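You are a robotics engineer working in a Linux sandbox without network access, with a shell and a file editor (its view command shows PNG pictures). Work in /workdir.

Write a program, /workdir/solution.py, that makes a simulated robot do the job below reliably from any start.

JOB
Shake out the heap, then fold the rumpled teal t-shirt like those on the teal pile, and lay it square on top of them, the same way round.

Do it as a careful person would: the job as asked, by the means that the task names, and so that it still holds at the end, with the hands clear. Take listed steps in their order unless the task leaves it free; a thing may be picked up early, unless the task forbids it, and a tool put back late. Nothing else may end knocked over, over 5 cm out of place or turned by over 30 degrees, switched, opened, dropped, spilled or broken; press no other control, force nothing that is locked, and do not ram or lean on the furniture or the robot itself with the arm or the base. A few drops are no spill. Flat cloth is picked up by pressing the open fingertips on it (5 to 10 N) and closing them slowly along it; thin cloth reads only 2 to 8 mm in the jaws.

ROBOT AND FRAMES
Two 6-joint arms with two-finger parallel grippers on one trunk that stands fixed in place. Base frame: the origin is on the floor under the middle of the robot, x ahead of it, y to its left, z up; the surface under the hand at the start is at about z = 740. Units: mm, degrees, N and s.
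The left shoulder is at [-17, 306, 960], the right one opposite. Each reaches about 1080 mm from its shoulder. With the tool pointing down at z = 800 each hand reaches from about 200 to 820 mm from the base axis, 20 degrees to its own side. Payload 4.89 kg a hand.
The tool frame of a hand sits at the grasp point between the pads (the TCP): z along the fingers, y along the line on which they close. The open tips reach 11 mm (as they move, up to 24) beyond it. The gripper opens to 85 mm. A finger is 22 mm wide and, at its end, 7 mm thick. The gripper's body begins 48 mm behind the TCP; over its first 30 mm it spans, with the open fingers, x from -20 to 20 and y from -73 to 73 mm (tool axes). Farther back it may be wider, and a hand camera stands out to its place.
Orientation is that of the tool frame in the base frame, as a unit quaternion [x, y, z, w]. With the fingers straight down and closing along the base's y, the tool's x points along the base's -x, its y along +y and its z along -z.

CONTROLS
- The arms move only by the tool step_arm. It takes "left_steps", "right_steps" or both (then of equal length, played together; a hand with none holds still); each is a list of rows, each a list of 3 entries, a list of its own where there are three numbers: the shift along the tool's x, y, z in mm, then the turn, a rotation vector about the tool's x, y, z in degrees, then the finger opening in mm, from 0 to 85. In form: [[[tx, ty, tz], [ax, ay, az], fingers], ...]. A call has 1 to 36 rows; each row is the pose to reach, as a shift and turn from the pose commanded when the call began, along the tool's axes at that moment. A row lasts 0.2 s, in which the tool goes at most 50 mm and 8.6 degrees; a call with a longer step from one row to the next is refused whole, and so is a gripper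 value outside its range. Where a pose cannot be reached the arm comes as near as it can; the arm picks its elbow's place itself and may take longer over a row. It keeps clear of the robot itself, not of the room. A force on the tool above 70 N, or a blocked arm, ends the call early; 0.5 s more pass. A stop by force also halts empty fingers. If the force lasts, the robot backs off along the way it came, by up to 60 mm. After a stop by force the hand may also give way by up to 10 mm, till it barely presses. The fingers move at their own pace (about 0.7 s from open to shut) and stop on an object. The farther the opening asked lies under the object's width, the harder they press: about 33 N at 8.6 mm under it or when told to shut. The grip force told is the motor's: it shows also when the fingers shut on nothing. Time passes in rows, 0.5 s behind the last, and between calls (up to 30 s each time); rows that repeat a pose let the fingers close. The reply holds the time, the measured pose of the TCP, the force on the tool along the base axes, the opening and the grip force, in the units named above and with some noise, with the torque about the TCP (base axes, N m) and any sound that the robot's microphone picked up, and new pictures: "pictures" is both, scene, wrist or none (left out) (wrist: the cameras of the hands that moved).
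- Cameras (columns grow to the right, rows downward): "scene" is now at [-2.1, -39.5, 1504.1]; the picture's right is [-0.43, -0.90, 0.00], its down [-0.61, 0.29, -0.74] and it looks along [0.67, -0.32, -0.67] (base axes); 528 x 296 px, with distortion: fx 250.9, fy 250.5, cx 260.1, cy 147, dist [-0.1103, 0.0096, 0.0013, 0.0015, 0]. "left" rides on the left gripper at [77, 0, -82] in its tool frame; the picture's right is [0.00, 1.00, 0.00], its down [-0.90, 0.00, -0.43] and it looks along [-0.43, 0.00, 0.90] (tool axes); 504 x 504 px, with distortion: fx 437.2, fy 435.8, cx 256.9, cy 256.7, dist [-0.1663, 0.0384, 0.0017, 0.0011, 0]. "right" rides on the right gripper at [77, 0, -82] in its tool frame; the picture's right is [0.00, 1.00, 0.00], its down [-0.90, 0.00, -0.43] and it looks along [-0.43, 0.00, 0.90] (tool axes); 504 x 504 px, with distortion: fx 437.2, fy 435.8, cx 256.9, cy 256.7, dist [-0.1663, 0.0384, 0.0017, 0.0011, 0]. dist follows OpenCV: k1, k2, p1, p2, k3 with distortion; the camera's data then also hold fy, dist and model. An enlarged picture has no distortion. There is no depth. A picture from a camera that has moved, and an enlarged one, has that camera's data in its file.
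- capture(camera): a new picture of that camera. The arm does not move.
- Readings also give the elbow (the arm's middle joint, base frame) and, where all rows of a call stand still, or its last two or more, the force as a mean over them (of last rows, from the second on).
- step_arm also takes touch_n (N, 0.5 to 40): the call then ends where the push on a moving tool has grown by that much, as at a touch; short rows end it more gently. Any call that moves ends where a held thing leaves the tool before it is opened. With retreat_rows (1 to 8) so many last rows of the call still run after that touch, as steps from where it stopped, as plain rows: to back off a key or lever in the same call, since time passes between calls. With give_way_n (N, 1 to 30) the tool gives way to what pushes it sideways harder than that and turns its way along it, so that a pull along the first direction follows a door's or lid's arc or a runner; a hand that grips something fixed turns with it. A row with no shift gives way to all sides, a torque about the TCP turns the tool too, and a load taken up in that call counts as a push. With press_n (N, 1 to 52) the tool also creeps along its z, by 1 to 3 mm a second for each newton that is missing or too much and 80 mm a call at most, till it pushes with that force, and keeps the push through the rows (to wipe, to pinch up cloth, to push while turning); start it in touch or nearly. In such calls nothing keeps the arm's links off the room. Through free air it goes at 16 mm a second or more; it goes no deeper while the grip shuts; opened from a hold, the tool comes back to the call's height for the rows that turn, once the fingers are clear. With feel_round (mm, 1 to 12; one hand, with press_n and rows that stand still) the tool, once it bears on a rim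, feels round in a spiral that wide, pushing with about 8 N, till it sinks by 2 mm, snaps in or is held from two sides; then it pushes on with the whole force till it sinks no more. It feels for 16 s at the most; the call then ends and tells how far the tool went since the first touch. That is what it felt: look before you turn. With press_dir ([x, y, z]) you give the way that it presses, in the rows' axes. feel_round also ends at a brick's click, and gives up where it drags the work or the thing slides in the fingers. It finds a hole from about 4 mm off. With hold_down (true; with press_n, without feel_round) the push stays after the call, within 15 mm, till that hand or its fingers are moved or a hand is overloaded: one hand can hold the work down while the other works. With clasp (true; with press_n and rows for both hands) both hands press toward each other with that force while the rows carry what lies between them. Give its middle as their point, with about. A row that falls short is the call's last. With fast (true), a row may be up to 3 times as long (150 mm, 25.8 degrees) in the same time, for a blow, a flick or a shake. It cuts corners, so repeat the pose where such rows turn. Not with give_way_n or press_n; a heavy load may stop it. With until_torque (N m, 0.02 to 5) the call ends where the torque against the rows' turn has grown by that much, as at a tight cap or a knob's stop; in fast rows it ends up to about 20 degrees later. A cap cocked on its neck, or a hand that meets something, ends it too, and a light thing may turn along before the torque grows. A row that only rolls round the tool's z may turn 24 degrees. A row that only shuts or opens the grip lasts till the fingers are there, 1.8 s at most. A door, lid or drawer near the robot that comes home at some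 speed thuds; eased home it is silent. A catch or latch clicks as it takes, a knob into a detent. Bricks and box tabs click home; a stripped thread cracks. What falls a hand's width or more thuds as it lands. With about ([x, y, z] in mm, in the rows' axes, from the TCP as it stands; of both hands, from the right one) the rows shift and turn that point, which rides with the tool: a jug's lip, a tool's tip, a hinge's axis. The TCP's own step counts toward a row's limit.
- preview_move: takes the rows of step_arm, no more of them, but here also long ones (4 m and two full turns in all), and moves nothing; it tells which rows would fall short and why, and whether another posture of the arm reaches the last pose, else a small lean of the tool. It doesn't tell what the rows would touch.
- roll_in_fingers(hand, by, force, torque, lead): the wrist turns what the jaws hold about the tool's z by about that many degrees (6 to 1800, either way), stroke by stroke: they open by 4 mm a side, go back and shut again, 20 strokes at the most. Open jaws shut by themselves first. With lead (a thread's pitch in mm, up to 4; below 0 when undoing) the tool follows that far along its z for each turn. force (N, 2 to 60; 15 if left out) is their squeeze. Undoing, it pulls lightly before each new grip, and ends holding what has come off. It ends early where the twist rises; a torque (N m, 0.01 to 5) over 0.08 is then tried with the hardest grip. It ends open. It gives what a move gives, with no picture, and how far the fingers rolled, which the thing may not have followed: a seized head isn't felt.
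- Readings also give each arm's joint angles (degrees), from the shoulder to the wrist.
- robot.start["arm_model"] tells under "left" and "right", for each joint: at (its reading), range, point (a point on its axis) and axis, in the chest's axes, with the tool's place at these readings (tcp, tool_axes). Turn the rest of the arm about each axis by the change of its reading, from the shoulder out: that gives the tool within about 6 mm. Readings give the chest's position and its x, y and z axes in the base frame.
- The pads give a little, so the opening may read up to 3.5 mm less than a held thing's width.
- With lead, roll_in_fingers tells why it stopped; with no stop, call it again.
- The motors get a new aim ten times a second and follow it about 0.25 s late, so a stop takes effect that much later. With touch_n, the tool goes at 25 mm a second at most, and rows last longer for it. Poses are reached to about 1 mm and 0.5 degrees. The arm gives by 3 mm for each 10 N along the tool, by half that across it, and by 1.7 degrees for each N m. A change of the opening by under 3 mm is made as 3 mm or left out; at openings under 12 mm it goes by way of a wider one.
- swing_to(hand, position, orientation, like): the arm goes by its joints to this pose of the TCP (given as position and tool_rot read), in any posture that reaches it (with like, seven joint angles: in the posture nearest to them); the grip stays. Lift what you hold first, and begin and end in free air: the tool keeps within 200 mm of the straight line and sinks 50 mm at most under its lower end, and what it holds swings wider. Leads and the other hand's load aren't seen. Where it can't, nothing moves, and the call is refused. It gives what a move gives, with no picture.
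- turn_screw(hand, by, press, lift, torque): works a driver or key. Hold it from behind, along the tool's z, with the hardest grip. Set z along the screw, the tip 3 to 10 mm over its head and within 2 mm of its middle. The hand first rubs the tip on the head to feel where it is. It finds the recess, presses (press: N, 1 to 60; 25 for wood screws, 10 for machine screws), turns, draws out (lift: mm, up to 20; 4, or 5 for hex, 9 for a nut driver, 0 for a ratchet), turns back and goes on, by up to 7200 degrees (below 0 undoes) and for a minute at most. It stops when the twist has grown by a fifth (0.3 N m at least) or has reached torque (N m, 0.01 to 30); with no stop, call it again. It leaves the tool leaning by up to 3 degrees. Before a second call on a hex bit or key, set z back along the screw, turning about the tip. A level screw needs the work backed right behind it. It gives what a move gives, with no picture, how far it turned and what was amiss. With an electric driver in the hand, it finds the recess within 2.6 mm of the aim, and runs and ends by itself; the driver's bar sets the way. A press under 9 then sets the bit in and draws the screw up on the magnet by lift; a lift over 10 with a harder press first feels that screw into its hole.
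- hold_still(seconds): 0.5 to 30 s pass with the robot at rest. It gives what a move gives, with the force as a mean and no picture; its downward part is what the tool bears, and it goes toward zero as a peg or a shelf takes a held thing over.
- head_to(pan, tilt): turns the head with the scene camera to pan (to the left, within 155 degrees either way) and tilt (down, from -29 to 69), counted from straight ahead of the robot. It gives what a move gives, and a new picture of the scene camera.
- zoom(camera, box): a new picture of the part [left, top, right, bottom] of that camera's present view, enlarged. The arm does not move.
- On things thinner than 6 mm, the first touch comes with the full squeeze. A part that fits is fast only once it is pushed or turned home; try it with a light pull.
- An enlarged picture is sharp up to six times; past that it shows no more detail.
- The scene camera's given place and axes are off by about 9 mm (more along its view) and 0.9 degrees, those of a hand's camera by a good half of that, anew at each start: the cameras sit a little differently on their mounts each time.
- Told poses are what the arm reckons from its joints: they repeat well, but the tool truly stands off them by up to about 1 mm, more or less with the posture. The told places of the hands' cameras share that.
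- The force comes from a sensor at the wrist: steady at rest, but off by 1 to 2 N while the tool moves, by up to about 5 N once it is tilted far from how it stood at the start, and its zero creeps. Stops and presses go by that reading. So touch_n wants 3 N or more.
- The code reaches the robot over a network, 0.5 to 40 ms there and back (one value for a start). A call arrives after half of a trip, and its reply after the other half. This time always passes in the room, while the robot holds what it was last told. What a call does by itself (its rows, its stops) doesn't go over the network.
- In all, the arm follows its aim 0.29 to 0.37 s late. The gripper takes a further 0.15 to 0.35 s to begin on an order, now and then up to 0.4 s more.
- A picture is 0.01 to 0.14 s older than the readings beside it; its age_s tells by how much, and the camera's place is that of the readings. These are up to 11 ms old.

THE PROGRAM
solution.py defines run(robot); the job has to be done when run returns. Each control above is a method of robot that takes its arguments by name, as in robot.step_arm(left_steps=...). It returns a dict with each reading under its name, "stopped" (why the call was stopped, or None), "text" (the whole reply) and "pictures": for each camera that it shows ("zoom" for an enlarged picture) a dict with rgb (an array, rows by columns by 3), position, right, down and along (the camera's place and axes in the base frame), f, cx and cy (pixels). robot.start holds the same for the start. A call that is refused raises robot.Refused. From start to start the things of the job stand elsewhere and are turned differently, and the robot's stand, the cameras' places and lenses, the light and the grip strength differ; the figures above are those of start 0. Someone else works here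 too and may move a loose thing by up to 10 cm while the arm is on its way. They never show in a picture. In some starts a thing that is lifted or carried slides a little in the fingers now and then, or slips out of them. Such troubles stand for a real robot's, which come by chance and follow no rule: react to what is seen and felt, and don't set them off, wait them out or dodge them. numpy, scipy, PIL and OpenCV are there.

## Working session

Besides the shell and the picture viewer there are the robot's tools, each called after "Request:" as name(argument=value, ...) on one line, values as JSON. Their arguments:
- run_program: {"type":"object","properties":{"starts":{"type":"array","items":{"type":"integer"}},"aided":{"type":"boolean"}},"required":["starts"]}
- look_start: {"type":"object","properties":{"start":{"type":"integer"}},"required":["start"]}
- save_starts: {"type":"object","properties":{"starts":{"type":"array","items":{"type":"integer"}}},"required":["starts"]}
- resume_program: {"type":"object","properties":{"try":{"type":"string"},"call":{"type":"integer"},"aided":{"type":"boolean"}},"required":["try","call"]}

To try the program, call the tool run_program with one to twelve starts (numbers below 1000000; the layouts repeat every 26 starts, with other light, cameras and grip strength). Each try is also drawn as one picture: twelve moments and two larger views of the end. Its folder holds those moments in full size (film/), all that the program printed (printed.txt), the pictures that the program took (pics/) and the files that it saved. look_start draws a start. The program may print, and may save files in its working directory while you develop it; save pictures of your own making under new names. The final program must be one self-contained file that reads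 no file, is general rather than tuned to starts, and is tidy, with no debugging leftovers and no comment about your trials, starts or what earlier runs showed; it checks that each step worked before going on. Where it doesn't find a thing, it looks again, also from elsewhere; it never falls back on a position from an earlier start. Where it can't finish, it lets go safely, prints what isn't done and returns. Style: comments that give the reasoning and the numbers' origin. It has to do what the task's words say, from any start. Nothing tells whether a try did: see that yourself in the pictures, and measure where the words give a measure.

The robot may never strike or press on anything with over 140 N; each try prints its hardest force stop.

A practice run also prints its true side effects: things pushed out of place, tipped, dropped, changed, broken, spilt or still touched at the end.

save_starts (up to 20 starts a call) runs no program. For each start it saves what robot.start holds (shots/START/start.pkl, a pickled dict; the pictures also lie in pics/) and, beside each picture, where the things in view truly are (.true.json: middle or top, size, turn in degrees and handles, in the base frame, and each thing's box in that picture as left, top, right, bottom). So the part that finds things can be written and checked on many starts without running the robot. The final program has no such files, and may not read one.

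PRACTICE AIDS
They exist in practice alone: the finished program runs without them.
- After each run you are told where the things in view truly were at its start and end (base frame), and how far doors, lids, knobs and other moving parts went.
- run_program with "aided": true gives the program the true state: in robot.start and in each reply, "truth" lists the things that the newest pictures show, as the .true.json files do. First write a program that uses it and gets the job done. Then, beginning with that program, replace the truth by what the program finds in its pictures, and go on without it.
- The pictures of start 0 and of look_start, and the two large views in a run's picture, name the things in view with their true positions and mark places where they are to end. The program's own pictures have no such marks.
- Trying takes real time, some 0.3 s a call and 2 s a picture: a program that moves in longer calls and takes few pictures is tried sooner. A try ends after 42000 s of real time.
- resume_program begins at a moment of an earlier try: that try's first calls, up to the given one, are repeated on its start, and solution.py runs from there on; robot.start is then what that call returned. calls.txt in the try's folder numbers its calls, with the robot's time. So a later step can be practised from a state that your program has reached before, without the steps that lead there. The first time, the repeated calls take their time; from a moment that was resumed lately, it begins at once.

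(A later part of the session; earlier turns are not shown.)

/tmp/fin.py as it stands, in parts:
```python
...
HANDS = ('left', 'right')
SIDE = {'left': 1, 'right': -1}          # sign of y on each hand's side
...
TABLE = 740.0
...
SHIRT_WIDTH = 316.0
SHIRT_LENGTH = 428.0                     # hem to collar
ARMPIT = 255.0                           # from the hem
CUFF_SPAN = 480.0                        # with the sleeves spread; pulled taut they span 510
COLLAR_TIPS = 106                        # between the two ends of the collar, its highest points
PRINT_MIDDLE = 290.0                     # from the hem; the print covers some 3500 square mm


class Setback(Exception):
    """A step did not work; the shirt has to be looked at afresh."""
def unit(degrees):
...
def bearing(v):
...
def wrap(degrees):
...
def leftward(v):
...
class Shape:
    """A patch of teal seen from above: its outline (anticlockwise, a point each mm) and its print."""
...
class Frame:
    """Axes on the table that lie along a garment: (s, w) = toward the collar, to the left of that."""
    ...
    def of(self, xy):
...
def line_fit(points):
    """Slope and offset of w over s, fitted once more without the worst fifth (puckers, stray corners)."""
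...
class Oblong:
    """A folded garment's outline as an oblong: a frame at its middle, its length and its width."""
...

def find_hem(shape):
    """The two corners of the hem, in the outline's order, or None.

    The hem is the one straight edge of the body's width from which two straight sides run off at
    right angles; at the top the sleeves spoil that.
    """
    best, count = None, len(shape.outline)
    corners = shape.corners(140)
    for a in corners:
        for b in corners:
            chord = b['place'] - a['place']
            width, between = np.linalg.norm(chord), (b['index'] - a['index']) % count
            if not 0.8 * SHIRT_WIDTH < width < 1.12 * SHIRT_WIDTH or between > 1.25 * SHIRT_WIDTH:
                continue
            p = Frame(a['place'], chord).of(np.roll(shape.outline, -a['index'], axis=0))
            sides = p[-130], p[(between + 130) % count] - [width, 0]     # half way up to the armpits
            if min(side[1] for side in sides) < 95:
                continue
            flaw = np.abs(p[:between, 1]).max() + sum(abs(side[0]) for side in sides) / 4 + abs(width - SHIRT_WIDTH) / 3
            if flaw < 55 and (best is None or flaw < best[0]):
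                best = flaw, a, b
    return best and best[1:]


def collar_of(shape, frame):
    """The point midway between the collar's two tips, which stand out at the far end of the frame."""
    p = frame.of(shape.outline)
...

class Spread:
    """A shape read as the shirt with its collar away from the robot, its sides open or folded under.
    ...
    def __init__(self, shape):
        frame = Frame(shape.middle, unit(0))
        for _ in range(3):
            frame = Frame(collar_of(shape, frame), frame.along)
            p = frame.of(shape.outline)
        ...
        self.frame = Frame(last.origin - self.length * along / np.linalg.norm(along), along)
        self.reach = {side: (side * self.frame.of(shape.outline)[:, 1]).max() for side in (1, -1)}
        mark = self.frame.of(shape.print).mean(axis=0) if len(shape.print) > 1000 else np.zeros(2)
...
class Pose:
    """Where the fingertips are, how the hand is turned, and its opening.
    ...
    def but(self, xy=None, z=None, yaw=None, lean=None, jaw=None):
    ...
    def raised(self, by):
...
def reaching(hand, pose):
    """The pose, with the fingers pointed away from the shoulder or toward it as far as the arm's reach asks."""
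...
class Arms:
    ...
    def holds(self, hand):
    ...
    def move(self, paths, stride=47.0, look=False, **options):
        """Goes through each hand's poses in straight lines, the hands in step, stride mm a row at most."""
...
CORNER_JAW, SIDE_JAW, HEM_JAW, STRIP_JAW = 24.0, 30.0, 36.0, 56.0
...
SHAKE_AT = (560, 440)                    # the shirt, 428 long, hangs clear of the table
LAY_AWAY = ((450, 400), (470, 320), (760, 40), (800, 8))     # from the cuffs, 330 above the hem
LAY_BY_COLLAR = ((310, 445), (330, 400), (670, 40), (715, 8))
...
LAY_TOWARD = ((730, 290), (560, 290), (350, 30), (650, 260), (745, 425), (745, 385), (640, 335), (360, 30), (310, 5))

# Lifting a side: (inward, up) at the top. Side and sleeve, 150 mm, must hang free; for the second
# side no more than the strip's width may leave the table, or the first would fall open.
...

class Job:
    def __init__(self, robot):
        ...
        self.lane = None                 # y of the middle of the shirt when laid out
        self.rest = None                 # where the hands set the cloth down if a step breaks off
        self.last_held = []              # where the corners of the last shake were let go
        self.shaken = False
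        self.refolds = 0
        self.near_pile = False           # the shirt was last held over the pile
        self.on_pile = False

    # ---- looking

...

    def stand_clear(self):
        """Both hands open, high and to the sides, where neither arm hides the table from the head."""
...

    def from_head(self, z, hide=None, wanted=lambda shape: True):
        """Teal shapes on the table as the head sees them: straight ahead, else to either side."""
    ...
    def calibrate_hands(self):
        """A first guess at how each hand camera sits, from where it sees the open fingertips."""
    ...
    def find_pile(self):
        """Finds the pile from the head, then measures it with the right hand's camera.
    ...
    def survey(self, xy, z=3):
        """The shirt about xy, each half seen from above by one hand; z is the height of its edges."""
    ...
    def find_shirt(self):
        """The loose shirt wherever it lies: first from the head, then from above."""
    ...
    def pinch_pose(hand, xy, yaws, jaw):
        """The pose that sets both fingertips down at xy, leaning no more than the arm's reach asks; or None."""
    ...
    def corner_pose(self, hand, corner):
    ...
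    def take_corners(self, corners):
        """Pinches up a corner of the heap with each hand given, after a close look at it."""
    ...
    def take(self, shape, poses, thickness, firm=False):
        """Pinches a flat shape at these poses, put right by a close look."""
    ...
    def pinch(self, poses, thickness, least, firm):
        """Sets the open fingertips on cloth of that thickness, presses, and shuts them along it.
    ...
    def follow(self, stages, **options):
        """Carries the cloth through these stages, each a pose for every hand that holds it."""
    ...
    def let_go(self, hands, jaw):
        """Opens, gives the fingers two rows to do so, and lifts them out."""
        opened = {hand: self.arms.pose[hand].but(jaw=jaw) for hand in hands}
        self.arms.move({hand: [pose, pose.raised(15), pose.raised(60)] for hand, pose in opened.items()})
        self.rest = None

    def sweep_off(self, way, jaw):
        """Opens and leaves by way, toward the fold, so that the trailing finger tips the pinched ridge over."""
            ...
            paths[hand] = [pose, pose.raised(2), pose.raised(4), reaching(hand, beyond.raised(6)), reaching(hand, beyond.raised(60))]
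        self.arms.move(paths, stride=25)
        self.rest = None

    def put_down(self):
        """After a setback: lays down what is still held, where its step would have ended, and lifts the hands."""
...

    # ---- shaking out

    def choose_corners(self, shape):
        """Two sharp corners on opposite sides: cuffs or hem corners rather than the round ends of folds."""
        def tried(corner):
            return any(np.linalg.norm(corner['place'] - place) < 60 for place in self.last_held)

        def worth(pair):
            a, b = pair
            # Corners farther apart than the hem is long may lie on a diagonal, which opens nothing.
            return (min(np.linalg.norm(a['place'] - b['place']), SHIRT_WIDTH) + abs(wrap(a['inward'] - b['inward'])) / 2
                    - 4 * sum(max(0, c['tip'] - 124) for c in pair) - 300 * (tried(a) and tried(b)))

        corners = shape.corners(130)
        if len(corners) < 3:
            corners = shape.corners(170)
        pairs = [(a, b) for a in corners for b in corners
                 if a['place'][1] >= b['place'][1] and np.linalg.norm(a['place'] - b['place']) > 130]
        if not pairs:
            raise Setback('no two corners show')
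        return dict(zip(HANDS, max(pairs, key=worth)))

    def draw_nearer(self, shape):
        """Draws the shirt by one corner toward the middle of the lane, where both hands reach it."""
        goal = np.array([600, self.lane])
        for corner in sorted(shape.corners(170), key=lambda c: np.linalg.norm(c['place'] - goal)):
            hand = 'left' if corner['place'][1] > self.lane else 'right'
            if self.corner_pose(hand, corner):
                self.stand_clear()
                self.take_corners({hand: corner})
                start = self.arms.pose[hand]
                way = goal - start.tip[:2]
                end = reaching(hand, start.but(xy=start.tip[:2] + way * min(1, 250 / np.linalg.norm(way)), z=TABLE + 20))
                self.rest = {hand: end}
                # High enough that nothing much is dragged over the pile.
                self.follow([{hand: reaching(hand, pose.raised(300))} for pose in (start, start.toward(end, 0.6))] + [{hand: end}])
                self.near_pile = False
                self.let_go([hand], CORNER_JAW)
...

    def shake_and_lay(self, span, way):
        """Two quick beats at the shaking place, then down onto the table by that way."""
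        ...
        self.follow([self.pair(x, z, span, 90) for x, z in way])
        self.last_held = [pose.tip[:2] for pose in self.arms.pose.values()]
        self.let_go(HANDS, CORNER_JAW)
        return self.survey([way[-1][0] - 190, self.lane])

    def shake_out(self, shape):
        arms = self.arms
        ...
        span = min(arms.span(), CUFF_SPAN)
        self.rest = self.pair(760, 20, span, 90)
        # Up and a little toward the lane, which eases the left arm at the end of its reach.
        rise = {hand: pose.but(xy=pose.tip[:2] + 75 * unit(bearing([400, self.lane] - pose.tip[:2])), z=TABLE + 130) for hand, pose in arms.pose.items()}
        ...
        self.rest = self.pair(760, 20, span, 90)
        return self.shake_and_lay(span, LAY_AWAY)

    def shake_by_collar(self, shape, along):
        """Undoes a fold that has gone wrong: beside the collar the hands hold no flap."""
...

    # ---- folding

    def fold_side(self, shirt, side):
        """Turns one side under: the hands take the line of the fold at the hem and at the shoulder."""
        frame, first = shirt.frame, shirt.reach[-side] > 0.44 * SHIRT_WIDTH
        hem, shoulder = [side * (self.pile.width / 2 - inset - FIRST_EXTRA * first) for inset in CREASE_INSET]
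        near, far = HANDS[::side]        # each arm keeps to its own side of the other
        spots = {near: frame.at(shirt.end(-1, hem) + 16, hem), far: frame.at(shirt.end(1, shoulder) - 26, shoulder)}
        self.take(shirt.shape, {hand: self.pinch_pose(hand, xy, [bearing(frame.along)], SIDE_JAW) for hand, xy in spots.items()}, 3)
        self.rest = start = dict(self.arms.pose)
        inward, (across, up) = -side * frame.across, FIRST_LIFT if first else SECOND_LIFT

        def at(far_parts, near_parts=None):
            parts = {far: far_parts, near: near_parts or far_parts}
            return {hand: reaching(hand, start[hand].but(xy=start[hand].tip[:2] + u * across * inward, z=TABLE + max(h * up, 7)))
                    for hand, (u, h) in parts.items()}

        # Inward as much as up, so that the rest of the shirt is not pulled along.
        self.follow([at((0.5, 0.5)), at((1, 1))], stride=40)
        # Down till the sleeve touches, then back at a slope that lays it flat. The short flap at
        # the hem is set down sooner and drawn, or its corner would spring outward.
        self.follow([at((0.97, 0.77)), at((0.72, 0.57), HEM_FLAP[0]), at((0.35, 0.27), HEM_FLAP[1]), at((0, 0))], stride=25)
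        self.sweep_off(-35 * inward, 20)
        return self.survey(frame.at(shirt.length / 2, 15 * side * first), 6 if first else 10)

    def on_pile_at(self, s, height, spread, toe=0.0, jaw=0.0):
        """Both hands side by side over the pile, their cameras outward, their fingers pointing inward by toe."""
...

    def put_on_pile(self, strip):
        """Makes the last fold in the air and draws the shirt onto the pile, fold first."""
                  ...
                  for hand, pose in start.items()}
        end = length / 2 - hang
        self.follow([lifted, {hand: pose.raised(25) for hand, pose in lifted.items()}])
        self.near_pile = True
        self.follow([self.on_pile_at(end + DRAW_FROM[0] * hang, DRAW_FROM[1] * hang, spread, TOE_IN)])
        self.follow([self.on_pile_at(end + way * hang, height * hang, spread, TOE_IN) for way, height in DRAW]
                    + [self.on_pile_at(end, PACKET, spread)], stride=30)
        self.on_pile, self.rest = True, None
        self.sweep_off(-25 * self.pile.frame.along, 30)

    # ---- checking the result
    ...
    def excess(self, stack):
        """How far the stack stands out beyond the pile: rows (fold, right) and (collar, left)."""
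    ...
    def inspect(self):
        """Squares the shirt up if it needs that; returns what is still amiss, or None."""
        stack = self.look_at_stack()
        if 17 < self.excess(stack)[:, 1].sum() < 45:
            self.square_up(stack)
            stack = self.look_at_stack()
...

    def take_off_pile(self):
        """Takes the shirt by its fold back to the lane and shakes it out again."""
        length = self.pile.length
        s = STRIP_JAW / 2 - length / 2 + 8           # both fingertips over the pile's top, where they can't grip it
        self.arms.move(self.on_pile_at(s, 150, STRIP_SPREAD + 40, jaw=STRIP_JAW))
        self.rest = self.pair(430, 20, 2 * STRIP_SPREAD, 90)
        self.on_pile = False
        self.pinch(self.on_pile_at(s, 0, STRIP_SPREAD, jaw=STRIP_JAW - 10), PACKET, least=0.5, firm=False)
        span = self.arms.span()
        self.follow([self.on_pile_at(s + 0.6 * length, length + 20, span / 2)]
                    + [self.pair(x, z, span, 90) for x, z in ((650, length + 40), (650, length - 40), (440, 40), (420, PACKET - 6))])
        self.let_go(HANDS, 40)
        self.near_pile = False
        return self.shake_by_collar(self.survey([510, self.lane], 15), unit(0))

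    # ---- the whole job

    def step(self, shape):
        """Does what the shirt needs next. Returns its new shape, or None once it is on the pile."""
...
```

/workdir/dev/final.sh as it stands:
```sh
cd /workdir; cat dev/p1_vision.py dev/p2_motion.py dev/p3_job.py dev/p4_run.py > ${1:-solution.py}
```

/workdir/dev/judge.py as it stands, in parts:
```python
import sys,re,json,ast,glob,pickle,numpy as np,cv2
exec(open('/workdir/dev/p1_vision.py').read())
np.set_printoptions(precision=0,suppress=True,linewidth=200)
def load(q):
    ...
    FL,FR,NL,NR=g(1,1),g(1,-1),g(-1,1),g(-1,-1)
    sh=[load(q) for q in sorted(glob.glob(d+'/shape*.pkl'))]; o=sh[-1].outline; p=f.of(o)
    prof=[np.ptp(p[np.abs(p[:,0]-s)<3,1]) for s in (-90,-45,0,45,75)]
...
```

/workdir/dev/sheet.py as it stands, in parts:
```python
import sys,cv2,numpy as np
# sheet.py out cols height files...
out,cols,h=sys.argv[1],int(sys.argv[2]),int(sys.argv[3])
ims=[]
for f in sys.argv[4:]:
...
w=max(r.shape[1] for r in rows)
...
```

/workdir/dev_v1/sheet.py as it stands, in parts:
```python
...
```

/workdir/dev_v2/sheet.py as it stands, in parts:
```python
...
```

View /workdir/view/a.png

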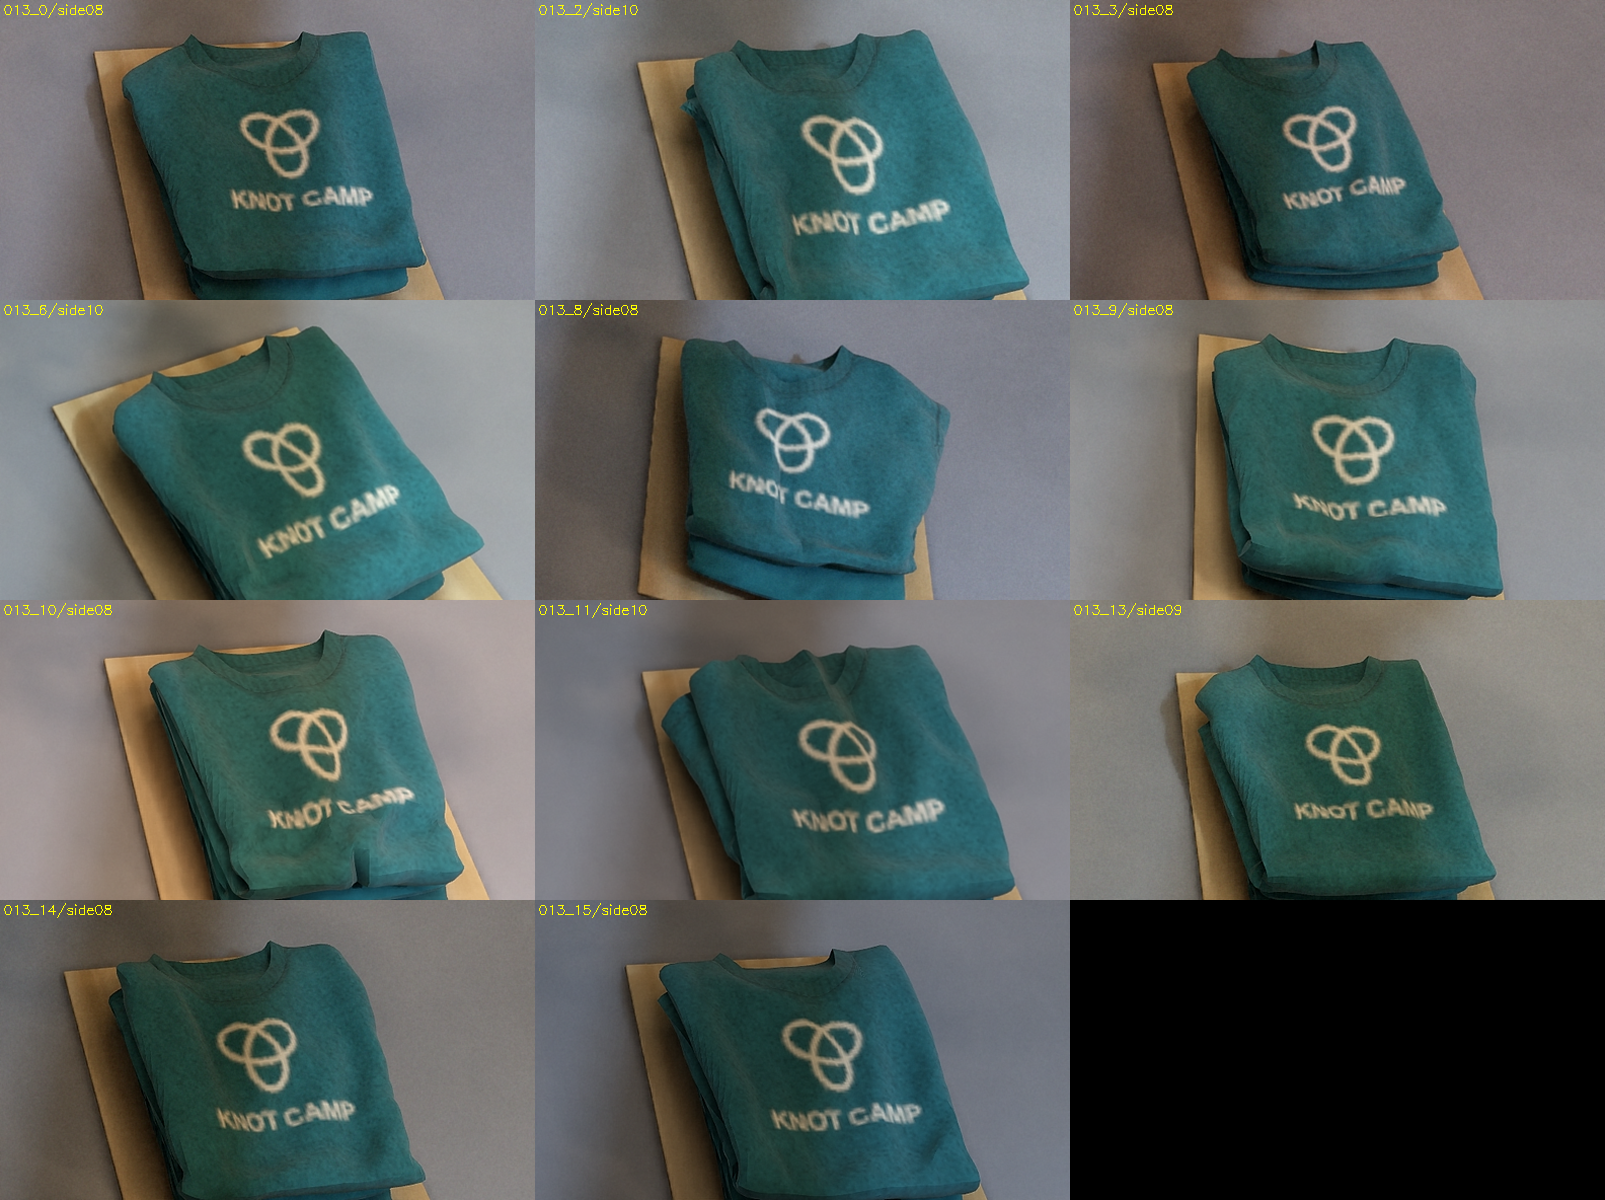

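```bash
cd /workdir; rm -rf dev_v4; cp -r dev dev_v4; python3 - <<'E'
def rep(a,b,cnt=1):
    global s
    assert s.count(a)==cnt,(a,s.count(a))
    s=s.replace(a,b)
def between(a,b,new):
    global s
    i=s.index(a); j=s.index(b,i)
    s=s[:i]+new+s[j:]
p='/workdir/dev/p1_vision.py'; s=open(p).read()
rep("""PRINT_MIDDLE = 290.0                     # from the hem; the print covers some 3500 square mm
""","""PRINT_MIDDLE = 290.0                     # from the hem; the print covers some 3500 square mm
SHIRT_AREA = 140e3                       # of its outline, in square mm
""")
between("def find_hem(shape):","def collar_of",'''def find_hem(shape):
    """The two corners of the hem, in the outline's order, or None.

    The hem is the one straight edge of the body's width from which two straight sides run off at
    right angles; at the top the sleeves spoil that. Folds can look much the same, so a tucked-in
    corner is forgiven only when nearly all of the shirt shows.
    """
    if shape.area < 0.64 * SHIRT_AREA:   # hung from the cuffs, it shows three quarters
        return None
    best, least, count = None, 60 if shape.area > 0.85 * SHIRT_AREA else 28, len(shape.outline)
    corners = shape.corners(140)
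    for a in corners:
        for b in corners:
            chord = b['place'] - a['place']
            width, between = np.linalg.norm(chord), (b['index'] - a['index']) % count
            if not 0.8 * SHIRT_WIDTH < width < 1.12 * SHIRT_WIDTH or between > 1.25 * SHIRT_WIDTH:
                continue
            p = Frame(a['place'], chord).of(np.roll(shape.outline, -a['index'], axis=0))
            sides = p[-130], p[(between + 130) % count] - [width, 0]     # half way up to the armpits
            flaw = np.abs(p[:between, 1]).max() + sum(abs(side[0]) for side in sides) / 2 + abs(width - SHIRT_WIDTH) / 3
            if flaw < least and min(side[1] for side in sides) > 95:
                best, least = (a, b), flaw
    return best


''')
rep('''class Spread:''','''def find_collar(shape):
    """A frame at the collar if that points away from the robot, with the print below it; else None."""
    if len(shape.print) < 1500:
        return None
    mark = shape.print.mean(axis=0)
    frame = Frame(mark, unit(0))
    for _ in range(3):
        collar = collar_of(shape, frame)
        frame = Frame(collar, collar - mark)
    fits = abs(np.linalg.norm(collar - mark) - (SHIRT_LENGTH - PRINT_MIDDLE)) < 20 and abs(bearing(frame.along)) < 30
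    return frame if fits else None


class Spread:''')
between("""        frame = Frame(shape.middle, unit(0))
        for _ in range(3):
            frame = Frame(collar_of""","        self.reach = {side:",'''        self.shape, self.straight = shape, False
        frame = Frame(shape.middle, unit(0))
        for _ in range(3):
            p = frame.of(shape.outline)
            foot = p[:, 0].min()
            # Between the hem's corners, which may be tucked in, and the sleeves.
            body = p[(p[:, 0] > foot + 60) & (p[:, 0] < foot + 0.8 * ARMPIT)]
            if min((body[:, 1] > 0).sum(), (body[:, 1] < 0).sum()) < 50:
                return
            edges = {side: line_fit(body[side * body[:, 1] > 0]) for side in (1, -1)}
            middle = np.polyval(edges[1] + edges[-1], foot) / 2
            hem = p[(p[:, 0] < foot + 60) & (np.abs(p[:, 1] - middle) < 55)]
            if len(hem) < 50:
                return
            hem_line = line_fit(hem[:, ::-1])
            slope = np.median([edges[1][0], edges[-1][0], -hem_line[0]])
            last, frame = frame, Frame(frame.origin, frame.along + slope * frame.across)
        collar = collar_of(shape, last)
        top, axis = last.of(collar)
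        # A side that is still open lies half a width from the axis, which fixes the axis best.
        waist = foot + ARMPIT / 2
        halves = {side: side * (np.polyval(edge, waist) - axis) for side, edge in edges.items()}
        aside = [axis + side * (half - SHIRT_WIDTH / 2) for side, half in halves.items() if half > OPEN_SIDE]
        along = collar - last.at(waist, np.mean(aside)) if aside else frame.along
        self.length = top - np.polyval(hem_line, axis)
        self.frame = Frame(collar - self.length * along / np.linalg.norm(along), along)
''')
rep("""SHIRT_AREA = 140e3 ""","""OPEN_SIDE = 0.44 * SHIRT_WIDTH           # a side that reaches farther from the axis is not yet folded
SHIRT_AREA = 140e3 """)
open(p,'w').write(s)

p='/workdir/dev/p3_job.py'; s=open(p).read()
between("# Lifting a side:","class Job:",'''# By one hand, as (x, height, from the lane toward that hand): a diagonal of the shirt is 515 long.
TRAIL = ((330, 520, -100), (345, 430, -90), (700, 40, 130), (760, 8, 160))

# Lifting a side: (inward, up) at the top. Side and sleeve, 150 mm, must hang free; for the second
# side no more than the strip's width may leave the table, or the first would fall open.
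FIRST_LIFT, SECOND_LIFT = (175, 200), (152, 168)
# How far inside the pile's edge a fold is pinched: it is round, and so lies a little farther out.
# The first fold also rolls outward while the second is made.
FIRST_INSET, SECOND_INSET = 6.0, 2.0
STRIP_SPREAD = 54.0                      # of the pinches from the strip's middle: amid the flaps, the wrists just clear
TOE_IN = 12.0                            # fingers that point inward keep the hanging flaps from swinging out
# Drawing the hanging strip onto the pile, as (way still to go, height) in parts of its hanging length.
# Its ends first dip behind the pile, whose edge bends them the right way; a deep dip would drag the pile.
DRAW = ((1.3, 0.9), (1.0, 0.75), (0.74, 0.59), (0.44, 0.39), (0.15, 0.19))
PACKET = 30.0                            # thickness of the shirt when folded
TOLERANCE = 22.0                         # the job's 25 mm, less what a picture may be off
STICKING_OUT = 15.0                      # as the job has it


''')
between("        self.rest = None                 # where","    # ---- looking",'''        self.last_held = []              # where the corners of the last shake were let go
        self.tried = []                  # the names of the steps begun so far
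        self.shaken = False
        self.near_pile = False           # the shirt was last held over the pile
        self.on_pile = False

''')
between("    def stand_clear(self):","    def from_head",'''    def stand_clear(self, hands=HANDS):
        """Hands open, high and to the sides, where neither arm hides the table from the head."""
        poses = {'left': Pose([450, 300, 1050], 0, jaw=85), 'right': Pose([450, -400, 1100], 0, jaw=85)}
        self.arms.move({hand: poses[hand] for hand in hands})

''')
rep("""pose.raised(60)] for hand, pose in opened.items()})
        self.rest = None
""","""pose.raised(60)] for hand, pose in opened.items()})
""")
rep("""        self.arms.move(paths, stride=25)
        self.rest = None
""","""        self.arms.move(paths, stride=25)
""")
between("    def put_down(self):","    # ---- shaking out",'''    def pair(self, x, z, span, yaw=0):
        """Both hands span apart across the lane, their cameras turned outward by yaw."""
        lean = (np.clip((x - 740) / 5, 0, 15), 0)            # keeps the wrists off the back wall
        return {hand: reaching(hand, Pose([x, self.lane + SIDE[hand] * span / 2, TABLE + z], -yaw * SIDE[hand], lean)) for hand in HANDS}

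    def trail(self, hand):
        """Lifts the shirt clear by one hand and lays it down drawn out, so that a corner lies at its far end."""
        stages = [reaching(hand, self.arms.pose[hand].but(z=TABLE + 400))] + [self.pair(x, z, 2 * y, 45)[hand] for x, z, y in TRAIL]
        self.follow([{hand: pose} for pose in stages])
        self.let_go([hand], CORNER_JAW)
        self.last_held, self.near_pile = [], False

    def put_down(self, gently):
        """Empties the hands and lifts them. If gently, cloth that is in the air is laid down first."""
        arms = self.arms
        keep = [hand for hand in HANDS if gently and arms.holds(hand) and arms.pose[hand].tip[2] > TABLE + 40][:1]
        free = {hand: pose.but(jaw=40) for hand, pose in arms.pose.items() if hand not in keep}
        arms.move({hand: [pose] * 3 + [reaching(hand, pose.but(z=max(pose.tip[2], TABLE + 220)))] for hand, pose in free.items()})
        self.stand_clear(free)
        if keep:
            self.trail(keep[0])
            self.stand_clear()

''')
between("    def choose_corners(self, shape):","    def shake_and_lay",'''    def choose_corners(self, shape):
        """Two sharp corners on opposite sides that the hands reach, or None.

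        Sharp ones are cuffs or hem corners rather than the round ends of folds. The farthest two
        may be a cuff and the opposite hem corner; once shaken by those, the shirt shows both cuffs
        as the next farthest.
        """
        def held(corner):
            return any(np.linalg.norm(corner['place'] - place) < 110 for place in self.last_held)    # a cuff is 85 wide

        def worth(pair):
            a, b = pair
            return (np.linalg.norm(a['place'] - b['place']) + abs(wrap(a['inward'] - b['inward'])) / 2
                    - 4 * sum(max(0, c['tip'] - 124) for c in pair) - 300 * (held(a) and held(b)))

        corners = shape.corners(130)
        pairs = [(a, b) for a in corners for b in corners
                 if a['place'][1] >= b['place'][1] and np.linalg.norm(a['place'] - b['place']) > 130]
        for pair in sorted(pairs, key=worth, reverse=True)[:3]:
            if all(map(self.corner_pose, HANDS, pair)):
                return dict(zip(HANDS, pair))
        return None

    def draw_out(self, shape):
        """Where two hands find no hold, one takes the sharpest corner and draws the shirt out along the lane."""
        for corner in sorted(shape.corners(175), key=lambda c: c['angle']):
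            hand = 'left' if corner['place'][1] > 0 else 'right'
            if self.corner_pose(hand, corner):
                self.stand_clear()
                self.take_corners({hand: corner})
                self.trail(hand)
                return self.find_shirt()
        raise Setback('no corner of the shirt is in reach')

''')
between("    def shake_out(self, shape):","        # Up and a little toward the lane",'''    def shake_out(self, shape, corners=None):
        """Lifts the shirt by two corners, pulls it taut between them, shakes it and lays it down."""
        arms = self.arms
        if not corners or not all(self.corner_pose(hand, corner) for hand, corner in corners.items()):
            corners = self.choose_corners(shape)
        if not corners:
            return self.draw_out(shape)
        self.take_corners(corners)
        span = min(arms.span(), CUFF_SPAN)
''')
rep("""        self.rest = self.pair(760, 20, span, 90)
        return self.shake_and_lay(span, LAY_AWAY)""","""        return self.shake_and_lay(span, LAY_AWAY)""")
between("    def shake_by_collar(self","    # ---- folding",'''    def shake_by_collar(self, shape, frame):
        """Undoes a fold that has gone wrong: just beside the collar the hands hold no flap."""
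        w = COLLAR_TIPS / 2 + 4
        self.take(shape, {hand: self.pinch_pose(hand, frame.at(-24, SIDE[hand] * w), [bearing(frame.along) - 90 * SIDE[hand]], CORNER_JAW)
                          for hand in HANDS}, 5, firm=True)
        span = self.arms.span()
        self.follow([self.pair(*SHAKE_AT, span, 90)])
        return self.shake_and_lay(span, LAY_BY_COLLAR)

    def lay_out(self, shape, hem):
        """Lifts the shirt by its hem and lays it down toward the robot, face up."""
        ends = np.array([corner['place'] for corner in hem])
        frame = Frame(ends.mean(axis=0), leftward(ends[1] - ends[0]))
        # The face comes up if the left hand takes the corner that is left when the face is seen.
        if len(shape.print) > 1000:
            facing = 1
        elif frame.of(shape.outline)[:, 0].max() > SHIRT_LENGTH - 40:
            facing = -1
        else:                            # the collar may lie over the print: no telling yet
            facing = 1 if abs(bearing(frame.along)) < 90 else -1
        if abs(bearing(facing * frame.along)) > 115:
            # The arms can't cross. Shaken by one side, the shirt comes to lie across, and then they need not.
            cuff = min(shape.corners(140), key=lambda corner: frame.of(corner['place']) @ [-0.3, 1])
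            return self.shake_out(shape, {'left': cuff, 'right': min(hem, key=lambda corner: frame.of(corner['place'])[1])})
        w = np.linalg.norm(ends[1] - ends[0]) / 2 - HEM_JAW              # a pinch at the very corner tucks it in
        self.take(shape, {hand: self.pinch_pose(hand, frame.at(17, facing * SIDE[hand] * w), [bearing(facing * frame.along)], HEM_JAW)
                          for hand in HANDS}, 3)
        self.follow([self.pair(x, z, self.arms.span()) for x, z in LAY_TOWARD])
        self.let_go(HANDS, HEM_JAW)
        self.last_held = []
        return self.survey([500, self.lane])

''')
between("    def fold_side(self","    def on_pile_at",'''    def fold_side(self, shirt, side):
        """Turns one side under: the hands take the line of the fold at the hem and at the shoulder."""
        frame, first = shirt.frame, shirt.reach[-side] > OPEN_SIDE
        w = side * (self.pile.width / 2 - (FIRST_INSET if first else SECOND_INSET))
        near, far = HANDS[::side]        # each arm keeps to its own side of the other
        spots = {near: frame.at(shirt.end(-1, w) + 16, w), far: frame.at(shirt.end(1, w) - 26, w)}
        self.take(shirt.shape, {hand: self.pinch_pose(hand, xy, [bearing(frame.along)], SIDE_JAW) for hand, xy in spots.items()}, 3)
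        start = dict(self.arms.pose)
        inward, (across, up) = -side * frame.across, FIRST_LIFT if first else SECOND_LIFT

        def at(way, height):
            return {hand: reaching(hand, pose.but(xy=pose.tip[:2] + way * across * inward, z=TABLE + max(height * up, 7)))
                    for hand, pose in start.items()}

        # Inward as much as up, so that the rest of the shirt is not pulled along.
        self.follow([at(0.5, 0.5), at(1, 1)], stride=40)
        # Down till the sleeve touches, then back at a slope that lays it flat.
        self.follow([at(0.97, 0.77), at(0.45, 0.35), at(0, 0)], stride=25)
        self.sweep_off(-35 * inward, 20)
        return self.survey(frame.at(shirt.length / 2, 15 * side * first), 6 if first else 10)

''')
rep("        self.rest = start = dict(self.arms.pose)\n        spread, hang","        start = dict(self.arms.pose)\n        spread, hang")
between("        end = length / 2 - hang\n","        self.sweep_off(-25",'''        self.follow([lifted, {hand: pose.raised(25) for hand, pose in lifted.items()}])
        self.near_pile = True
        end = length / 2 - hang - 3      # the rounded fold ends short of where it is let go
        stages = [self.on_pile_at(end + way * hang, height * hang, spread, TOE_IN) for way, height in DRAW]
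        self.follow(stages[:1])
        self.follow(stages[1:] + [self.on_pile_at(end, PACKET, spread)], stride=30)
        self.on_pile = True
''')
rep("""        if 17 < self.excess(stack)[:, 1].sum() < 45:
""","""        sides = self.excess(stack)[:, 1]
        if max(sides.sum() - 4, sides.max()) > 13 and sides.max() < 32:  # a nudge gains some 8 mm
""")
between("    def take_off_pile(self):","    # ---- the whole job",'''    def take_off_pile(self):
        """Takes the shirt by its fold back to the lane, and lays it there as it lay on the pile."""
        length = self.pile.length
        s = STRIP_JAW / 2 - length / 2 + 8           # both fingertips over the pile's top, where they can't grip it
        self.arms.move(self.on_pile_at(s, 150, STRIP_SPREAD + 40, jaw=STRIP_JAW))
        self.on_pile = False
        self.pinch(self.on_pile_at(s, 0, STRIP_SPREAD, jaw=STRIP_JAW - 10), PACKET, least=0.5, firm=False)
        span = self.arms.span()
        self.follow([self.on_pile_at(s + 0.6 * length, length + 20, span / 2)]
                    + [self.pair(x, z, span, 90) for x, z in ((650, length + 40), (650, length - 40), (440, 40), (420, PACKET - 6))])
        self.let_go(HANDS, 40)
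        self.near_pile = False
        return self.survey([510, self.lane], 15)

''')
i=s.index("    def step(self, shape):")
s=s[:i]+'''    def choose_step(self, shape):
        """The step that the shirt needs next, and what that step works from."""
        if not self.shaken:
            return self.shake_out, shape

        def fresh(step, times):          # a step that has not helped so many times in a row makes way for another
            return self.tried[-times:] != [step.__name__] * times

        shirt = Spread(shape)
        # Beyond these bounds a hand would not reach the hem or the far shoulder, or a sleeve would meet the pile.
        if shirt.straight and 240 < shirt.frame.origin[0] < 340 and abs(shape.middle[1] - self.lane) < 70:
            strip = Oblong(shape, shirt.frame.along)
            spare = strip.width - self.pile.width
            # 18 mm, as the fold across may add to either fault.
            if max(shirt.reach.values()) > OPEN_SIDE or spare > 18 or strip.overhang > STICKING_OUT:
                if fresh(self.fold_side, 4):
                    return self.fold_side, shirt, max((1, -1), key=lambda side: min(shirt.reach[side], OPEN_SIDE))
            elif spare > -18 and abs(strip.frame.of(shirt.frame.at(shirt.length, 0))[1]) < 18 and fresh(self.put_on_pile, 3):
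                return self.put_on_pile, strip
        hem, collar = find_hem(shape), find_collar(shape)
        if hem and fresh(self.lay_out, 3):
            return self.lay_out, shape, hem
        if collar and self.tried[-6:].count('shake_by_collar') < 2:
            return self.shake_by_collar, shape, collar
        return (self.shake_out if fresh(self.shake_out, 5) else self.draw_out), shape

    def do(self):
        """Returns None when the job is done, else what is amiss."""
        shape, amiss, redone = None, 'the shirt is not folded', 0
        for _ in range(ROUNDS):
            try:
                if self.pile is None:
                    self.calibrate_hands()
                    self.find_pile()
                elif not self.on_pile:
                    step, *arguments = self.choose_step(shape or self.find_shirt())
                    self.tried.append(step.__name__)
                    shape = step(*arguments)
                else:
                    amiss = self.inspect()
                    if amiss is None or redone == 2:
                        break
                    print('Again, since %s.' % amiss)
                    redone, amiss = redone + 1, 'the shirt is not on the pile'
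                    shape = self.take_off_pile()
            except (Setback, self.robot.Refused) as setback:
                print('Setback: %s.' % setback)
                shape = None
                self.settle()
        self.settle()
        return amiss

    def settle(self):
        """Gets the hands empty and clear, whatever has happened."""
        for gently in (True, True, False):
            try:
                return self.put_down(gently)
            except (Setback, self.robot.Refused) as setback:
                print('Setback while letting go: %s.' % setback)
'''
rep("""STICKING_OUT = 15.0                      # as the job has it
""","""STICKING_OUT = 15.0                      # as the job has it
ROUNDS = 40                              # of looking and doing; the job takes seven if nothing goes wrong
""")
open(p,'w').write(s)
E
grep -n "rest\b\|refolds" dev/p3_job.py; sh dev/final.sh /tmp/fin.py
cat > dev/decide.py <<'E'
import sys,glob,pickle,types
exec(open('/tmp/fin.py').read())
np.set_printoptions(precision=0,suppress=True)
draw='-d' in sys.argv
for d in [a for a in sys.argv[1:] if a!='-d']:
    job=Job.__new__(Job); job.shaken=True; job.lane=110; job.tried=[]; job.pile=types.SimpleNamespace(width=183)
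    out=[]; prev=None
    for f in sorted(glob.glob(d+'/shape*.pkl')):
        x=pickle.load(open(f,'rb')); sh=Shape(*x[:3],np.zeros(len(x[0]),bool))
        if sh.middle[1]<-150 or sh.area==prev: continue
        prev=sh.area
        o=sh.outline; top=o[o[:,0]>770]; job.last_held=[top[np.argmin(top[:,1])],top[np.argmax(top[:,1])]] if len(top)>100 else []
        st,*a=job.choose_step(sh); name=st.__name__
        if name=='fold_side': name='fold%+d'%a[1]
        if name=='put_on_pile': name='put(%.0f)'%a[0].width
        out.append(f[-6:-4]+':'+name)
        if draw and name in('shake_out','lay_out','shake_by_collar'):
            im=cv2.imread(f.replace('shape','top').replace('.pkl','.png')); c=(o.min(0)+o.max(0))/2
            px=lambda p:(int(c[1]+290-p[1]),int(c[0]+270-p[0]))
            pts=[]
            if name=='shake_out': cs=job.choose_corners(sh); pts=[q['place'] for q in cs.values()] if cs else []
            if name=='lay_out': pts=[q['place'] for q in a[1]]
            if name=='shake_by_collar': pts=[a[1].at(-24,w) for w in (57,-57)]
            for q,col in zip(pts,((0,0,255),(255,0,255))): cv2.circle(im,px(q),12,col,3)
            cv2.putText(im,name,(10,520),0,1.2,(0,255,255),2); cv2.imwrite('/tmp/dec/%s_%s.png'%(d[-2:],f[-6:-4]),im)
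    print(d[5:],' '.join(out))
E
rm -rf /tmp/dec; mkdir -p /tmp/dec; python3 dev/decide.py runs/013_* runs/011_*;  python3 dev/decide.py -d runs/014_*
```

```text
436:        # Inward as much as up, so that the rest of the shirt is not pulled along.
461:        spread, hang = self.arms.span() / 2, length - STRIP_JAW / 2      # the pinch has gathered the rest
013_start0 02:lay_out 03:fold+1 04:fold-1 05:put(196)
013_start1 02:lay_out 03:fold+1
013_start10 02:lay_out 03:fold+1 04:fold-1 05:put(175)
013_start11 02:lay_out 03:fold+1 04:fold-1 05:put(186)
013_start13 02:lay_out 03:fold+1 04:fold-1 05:put(182)
013_start14 02:lay_out 03:fold+1 04:fold-1 05:put(188)
013_start15 02:lay_out 03:fold+1 04:fold-1 05:put(186)
013_start2 02:lay_out 03:fold+1 04:fold-1 05:put(185)
013_start3 02:lay_out 03:fold+1 04:fold-1 05:put(173)
013_start6 02:lay_out 03:fold+1 04:fold-1 05:put(181)
013_start8 02:lay_out 03:fold+1 04:fold-1 05:put(191)
013_start9 02:lay_out 03:fold+1 04:fold-1 05:put(192)
011_start0 02:lay_out 03:lay_out 04:fold+1 05:fold-1 06:put(178)
011_start1 02:lay_out 03:lay_out 04:fold+1 05:fold-1 06:put(176)
011_start10 02:shake_out
011_start11 02:shake_out 03:shake_out 04:fold+1 05:fold-1 06:put(168)
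011_start13 02:shake_out 03:fold+1 04:fold-1 05:put(169)
011_start14 02:lay_out 03:fold+1 04:fold-1 05:fold-1
011_start15 02:lay_out 03:fold+1 04:fold-1 05:put(168)
011_start2 02:lay_out 03:lay_out 04:fold+1 05:fold-1 06:fold+1
011_start3 02:lay_out 03:fold+1 04:fold-1 05:put(176)
011_start6 02:lay_out 03:lay_out 04:fold-1 05:fold+1
011_start8 02:lay_out 03:fold+1 04:fold-1 05:shake_by_collar
011_start9 02:shake_out
014_start30 02:lay_out 03:fold+1 04:fold-1 05:put(167)
014_start31 02:lay_out 03:fold+1 04:fold-1 05:fold+1 06:shake_out 07:shake_out 08:shake_out 09:shake_out 10:shake_out 11:lay_out 12:shake_out 13:shake_out
014_start33 02:lay_out 03:fold+1 04:fold-1 05:shake_by_collar
014_start38 02:lay_out 03:fold+1 04:fold-1 05:put(179)
014_start42 02:lay_out 03:fold+1 04:fold-1 05:put(175)
014_start43 02:lay_out 03:fold+1 04:fold-1 05:put(182)
014_start44 02:lay_out 03:fold+1 04:fold-1 05:shake_by_collar 06:shake_out 07:shake_out 08:shake_out 09:lay_out 10:shake_out 11:shake_out 12:shake_out
014_start45 03:shake_out 05:shake_out 06:shake_out 08:shake_out 09:shake_out 10:shake_out 11:shake_out 12:shake_out 14:shake_out 15:fold+1
014_start46 02:lay_out 04:shake_out 06:shake_out 07:shake_out 09:shake_out 10:shake_out 12:shake_out 13:shake_out 14:shake_out 15:shake_out
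014_start48 02:lay_out 03:fold+1 04:fold-1 06:shake_out 08:shake_out 09:shake_out 11:shake_out 12:shake_out 13:shake_out 14:shake_out
014_start49 02:lay_out 03:fold+1 04:fold-1 05:shake_by_collar 06:fold+1 07:fold-1 08:put(177) 10:shake_out 12:shake_out 13:shake_out 14:shake_out
014_start50 02:lay_out 03:fold+1 04:fold-1 05:fold+1 06:shake_out 07:shake_out 08:shake_out 09:shake_out 10:shake_out 11:shake_out 12:shake_out
```

```bash
cd /workdir; rm /tmp/dec/*_02.png; python3 dev/sheet.py view/a.png 8 215 /tmp/dec/*.png; ls /tmp/dec | wc -l
```

```text
54
```

View /workdir/view/a.png

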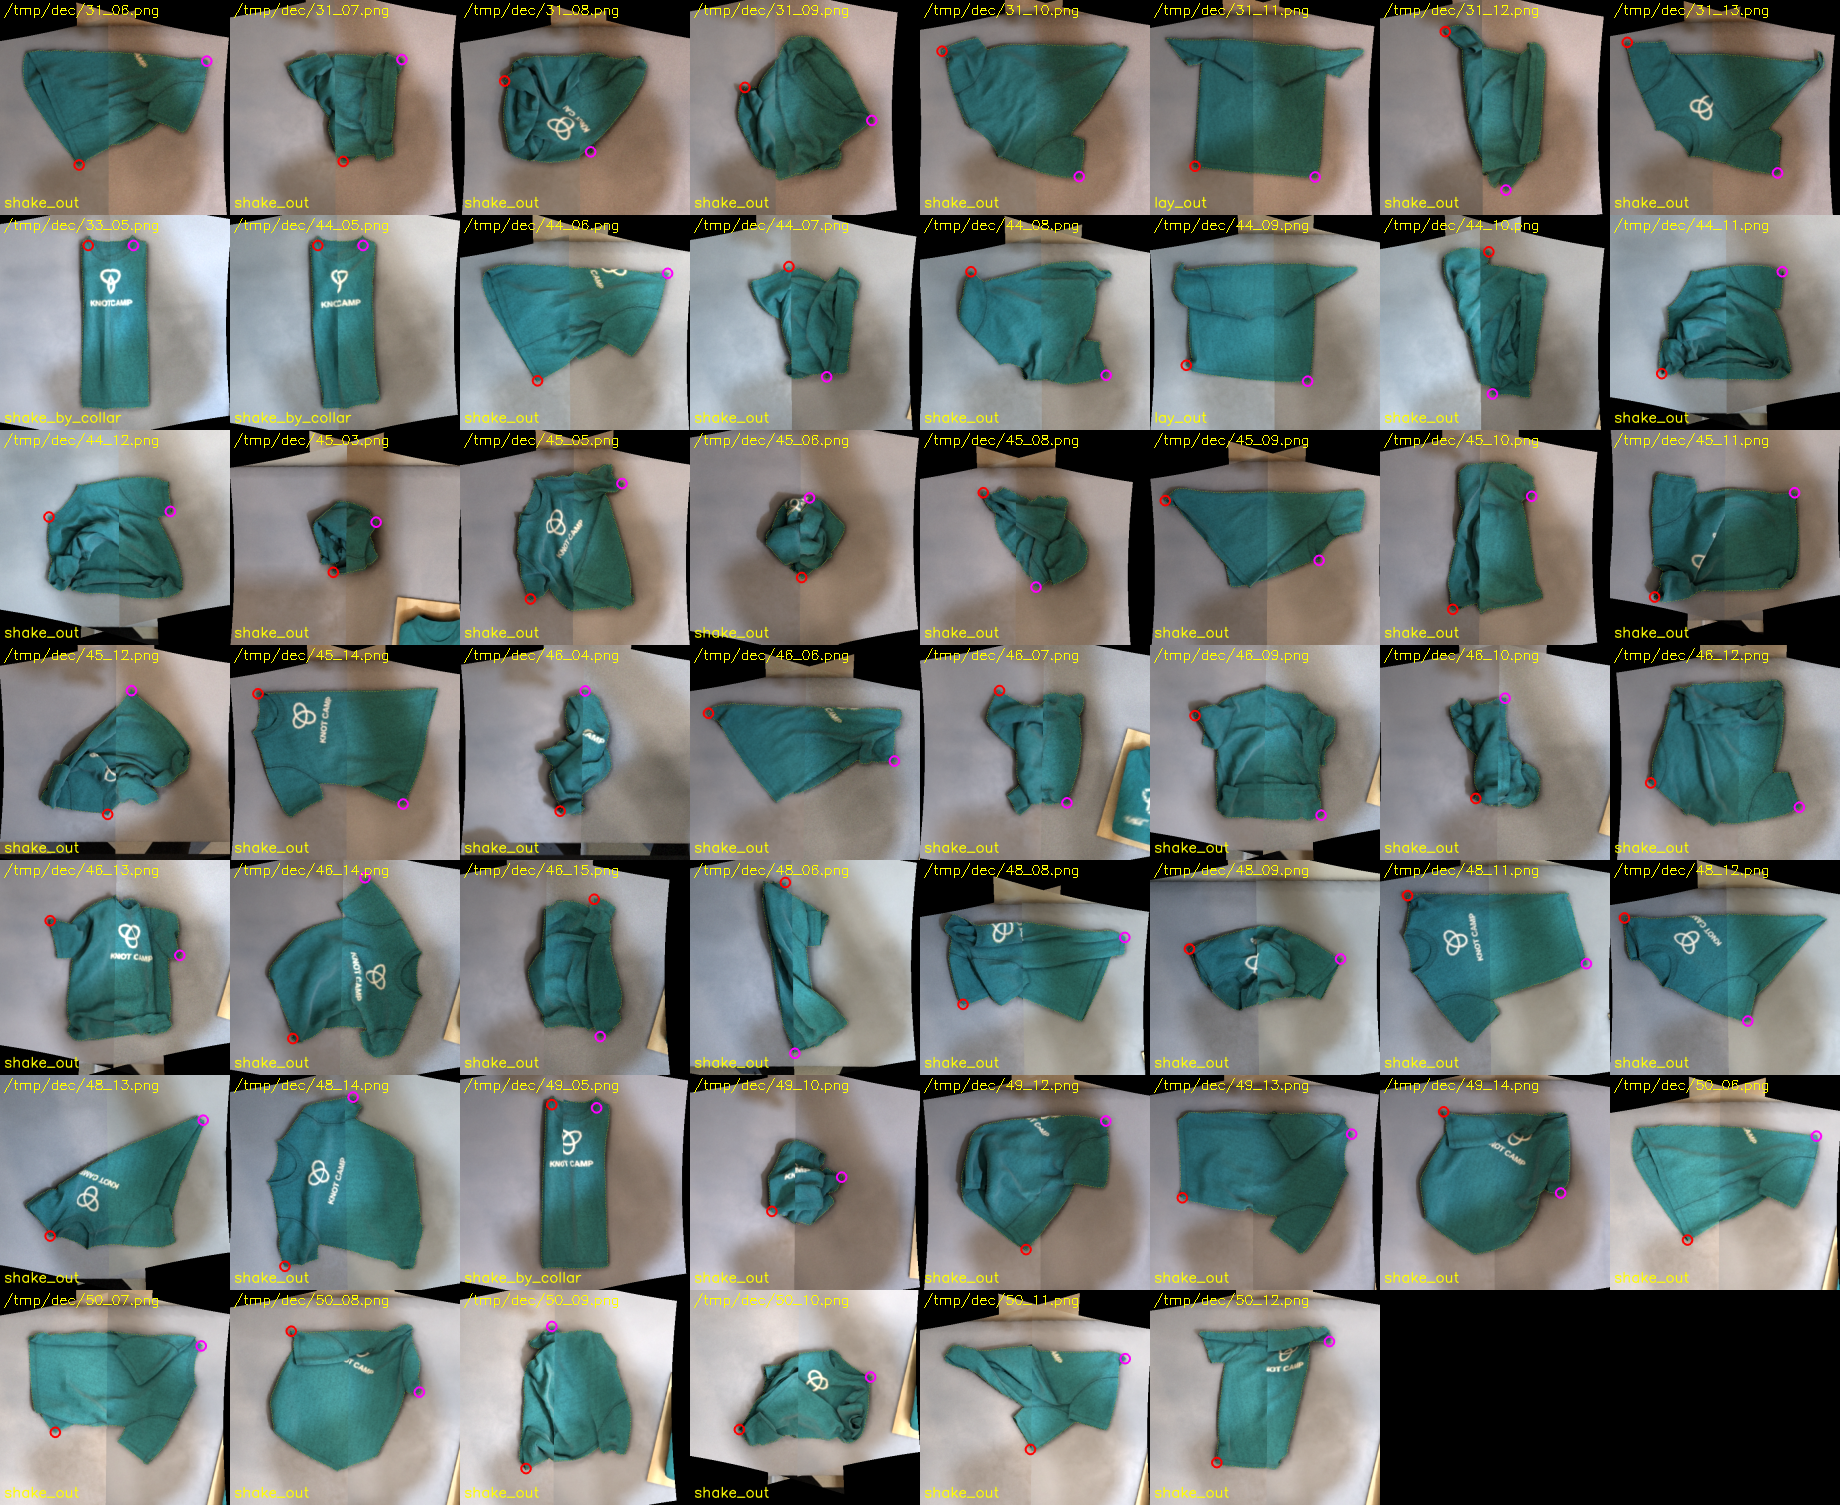

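```bash
cd /workdir; python3 - <<'E'
def rep(a,b,cnt=1):
    global s
    assert s.count(a)==cnt,(a,s.count(a))
    s=s.replace(a,b)
def between(a,b,new):
    global s
    i=s.index(a); j=s.index(b,i)
    s=s[:i]+new+s[j:]
p='/workdir/dev/p3_job.py'; s=open(p).read()
between("        Sharp ones are cuffs","        corners = shape.corners(130)",'''        Sharp ones are cuffs or hem corners rather than the round ends of folds. After a shake, so
        is the corner that hung lowest, which lies nearest the robot. It and the corner farthest
        from it are both cuffs, or else a cuff and a hem corner, from which the other cuff hangs lowest.
        """
        def worth(pair):
            a, b = pair
            return (np.linalg.norm(a['place'] - b['place']) + abs(wrap(a['inward'] - b['inward'])) / 2
                    - 4 * sum(max(0, c['tip'] - 124) for c in pair) - 2 * self.shaken * min(c['place'][0] for c in pair))

''')
rep("""        self.last_held = []              # where the corners of the last shake were let go
""","")
rep("self.last_held, self.near_pile = [], False","self.near_pile = False")
rep("        self.last_held = [pose.tip[:2] for pose in self.arms.pose.values()]\n","")
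rep("        self.last_held = []\n","")
between("            strip = Oblong(shape, shirt.frame.along)\n            spare","        hem, collar = find_hem",'''            strip = Oblong(shape, shirt.frame.along)
            spare = strip.width - self.pile.width
            narrow = spare < -STRIP_TOLERANCE
            if max(shirt.reach.values()) > OPEN_SIDE or spare > STRIP_TOLERANCE or (strip.overhang > STICKING_OUT and not narrow):
                if fresh(self.fold_side, 4):
                    return self.fold_side, shirt, max((1, -1), key=lambda side: min(shirt.reach[side], OPEN_SIDE))
            elif not narrow and abs(strip.frame.of(shirt.frame.at(shirt.length, 0))[1]) < STRIP_TOLERANCE and fresh(self.put_on_pile, 3):
                return self.put_on_pile, strip
''')
rep("""STICKING_OUT = 15.0  ""","""STRIP_TOLERANCE = 18.0                   # for its width and its collar's place; the last fold may add to either
STICKING_OUT = 15.0  """)
open(p,'w').write(s)
E
sh dev/final.sh /tmp/fin.py; rm -rf /tmp/dec; mkdir -p /tmp/dec; python3 dev/decide.py -d runs/014_* | grep -E '31|50';  rm /tmp/dec/*_02.png; python3 dev/sheet.py view/a.png 8 215 /tmp/dec/*.png
```

```text
014_start31 02:lay_out 03:fold+1 04:fold-1 05:shake_by_collar 06:shake_out 07:shake_out 08:shake_out 09:shake_out 10:shake_out 11:lay_out 12:shake_out 13:shake_out
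014_start50 02:lay_out 03:fold+1 04:fold-1 05:shake_by_collar 06:shake_out 07:shake_out 08:shake_out 09:shake_out 10:shake_out 11:shake_out 12:shake_out
```

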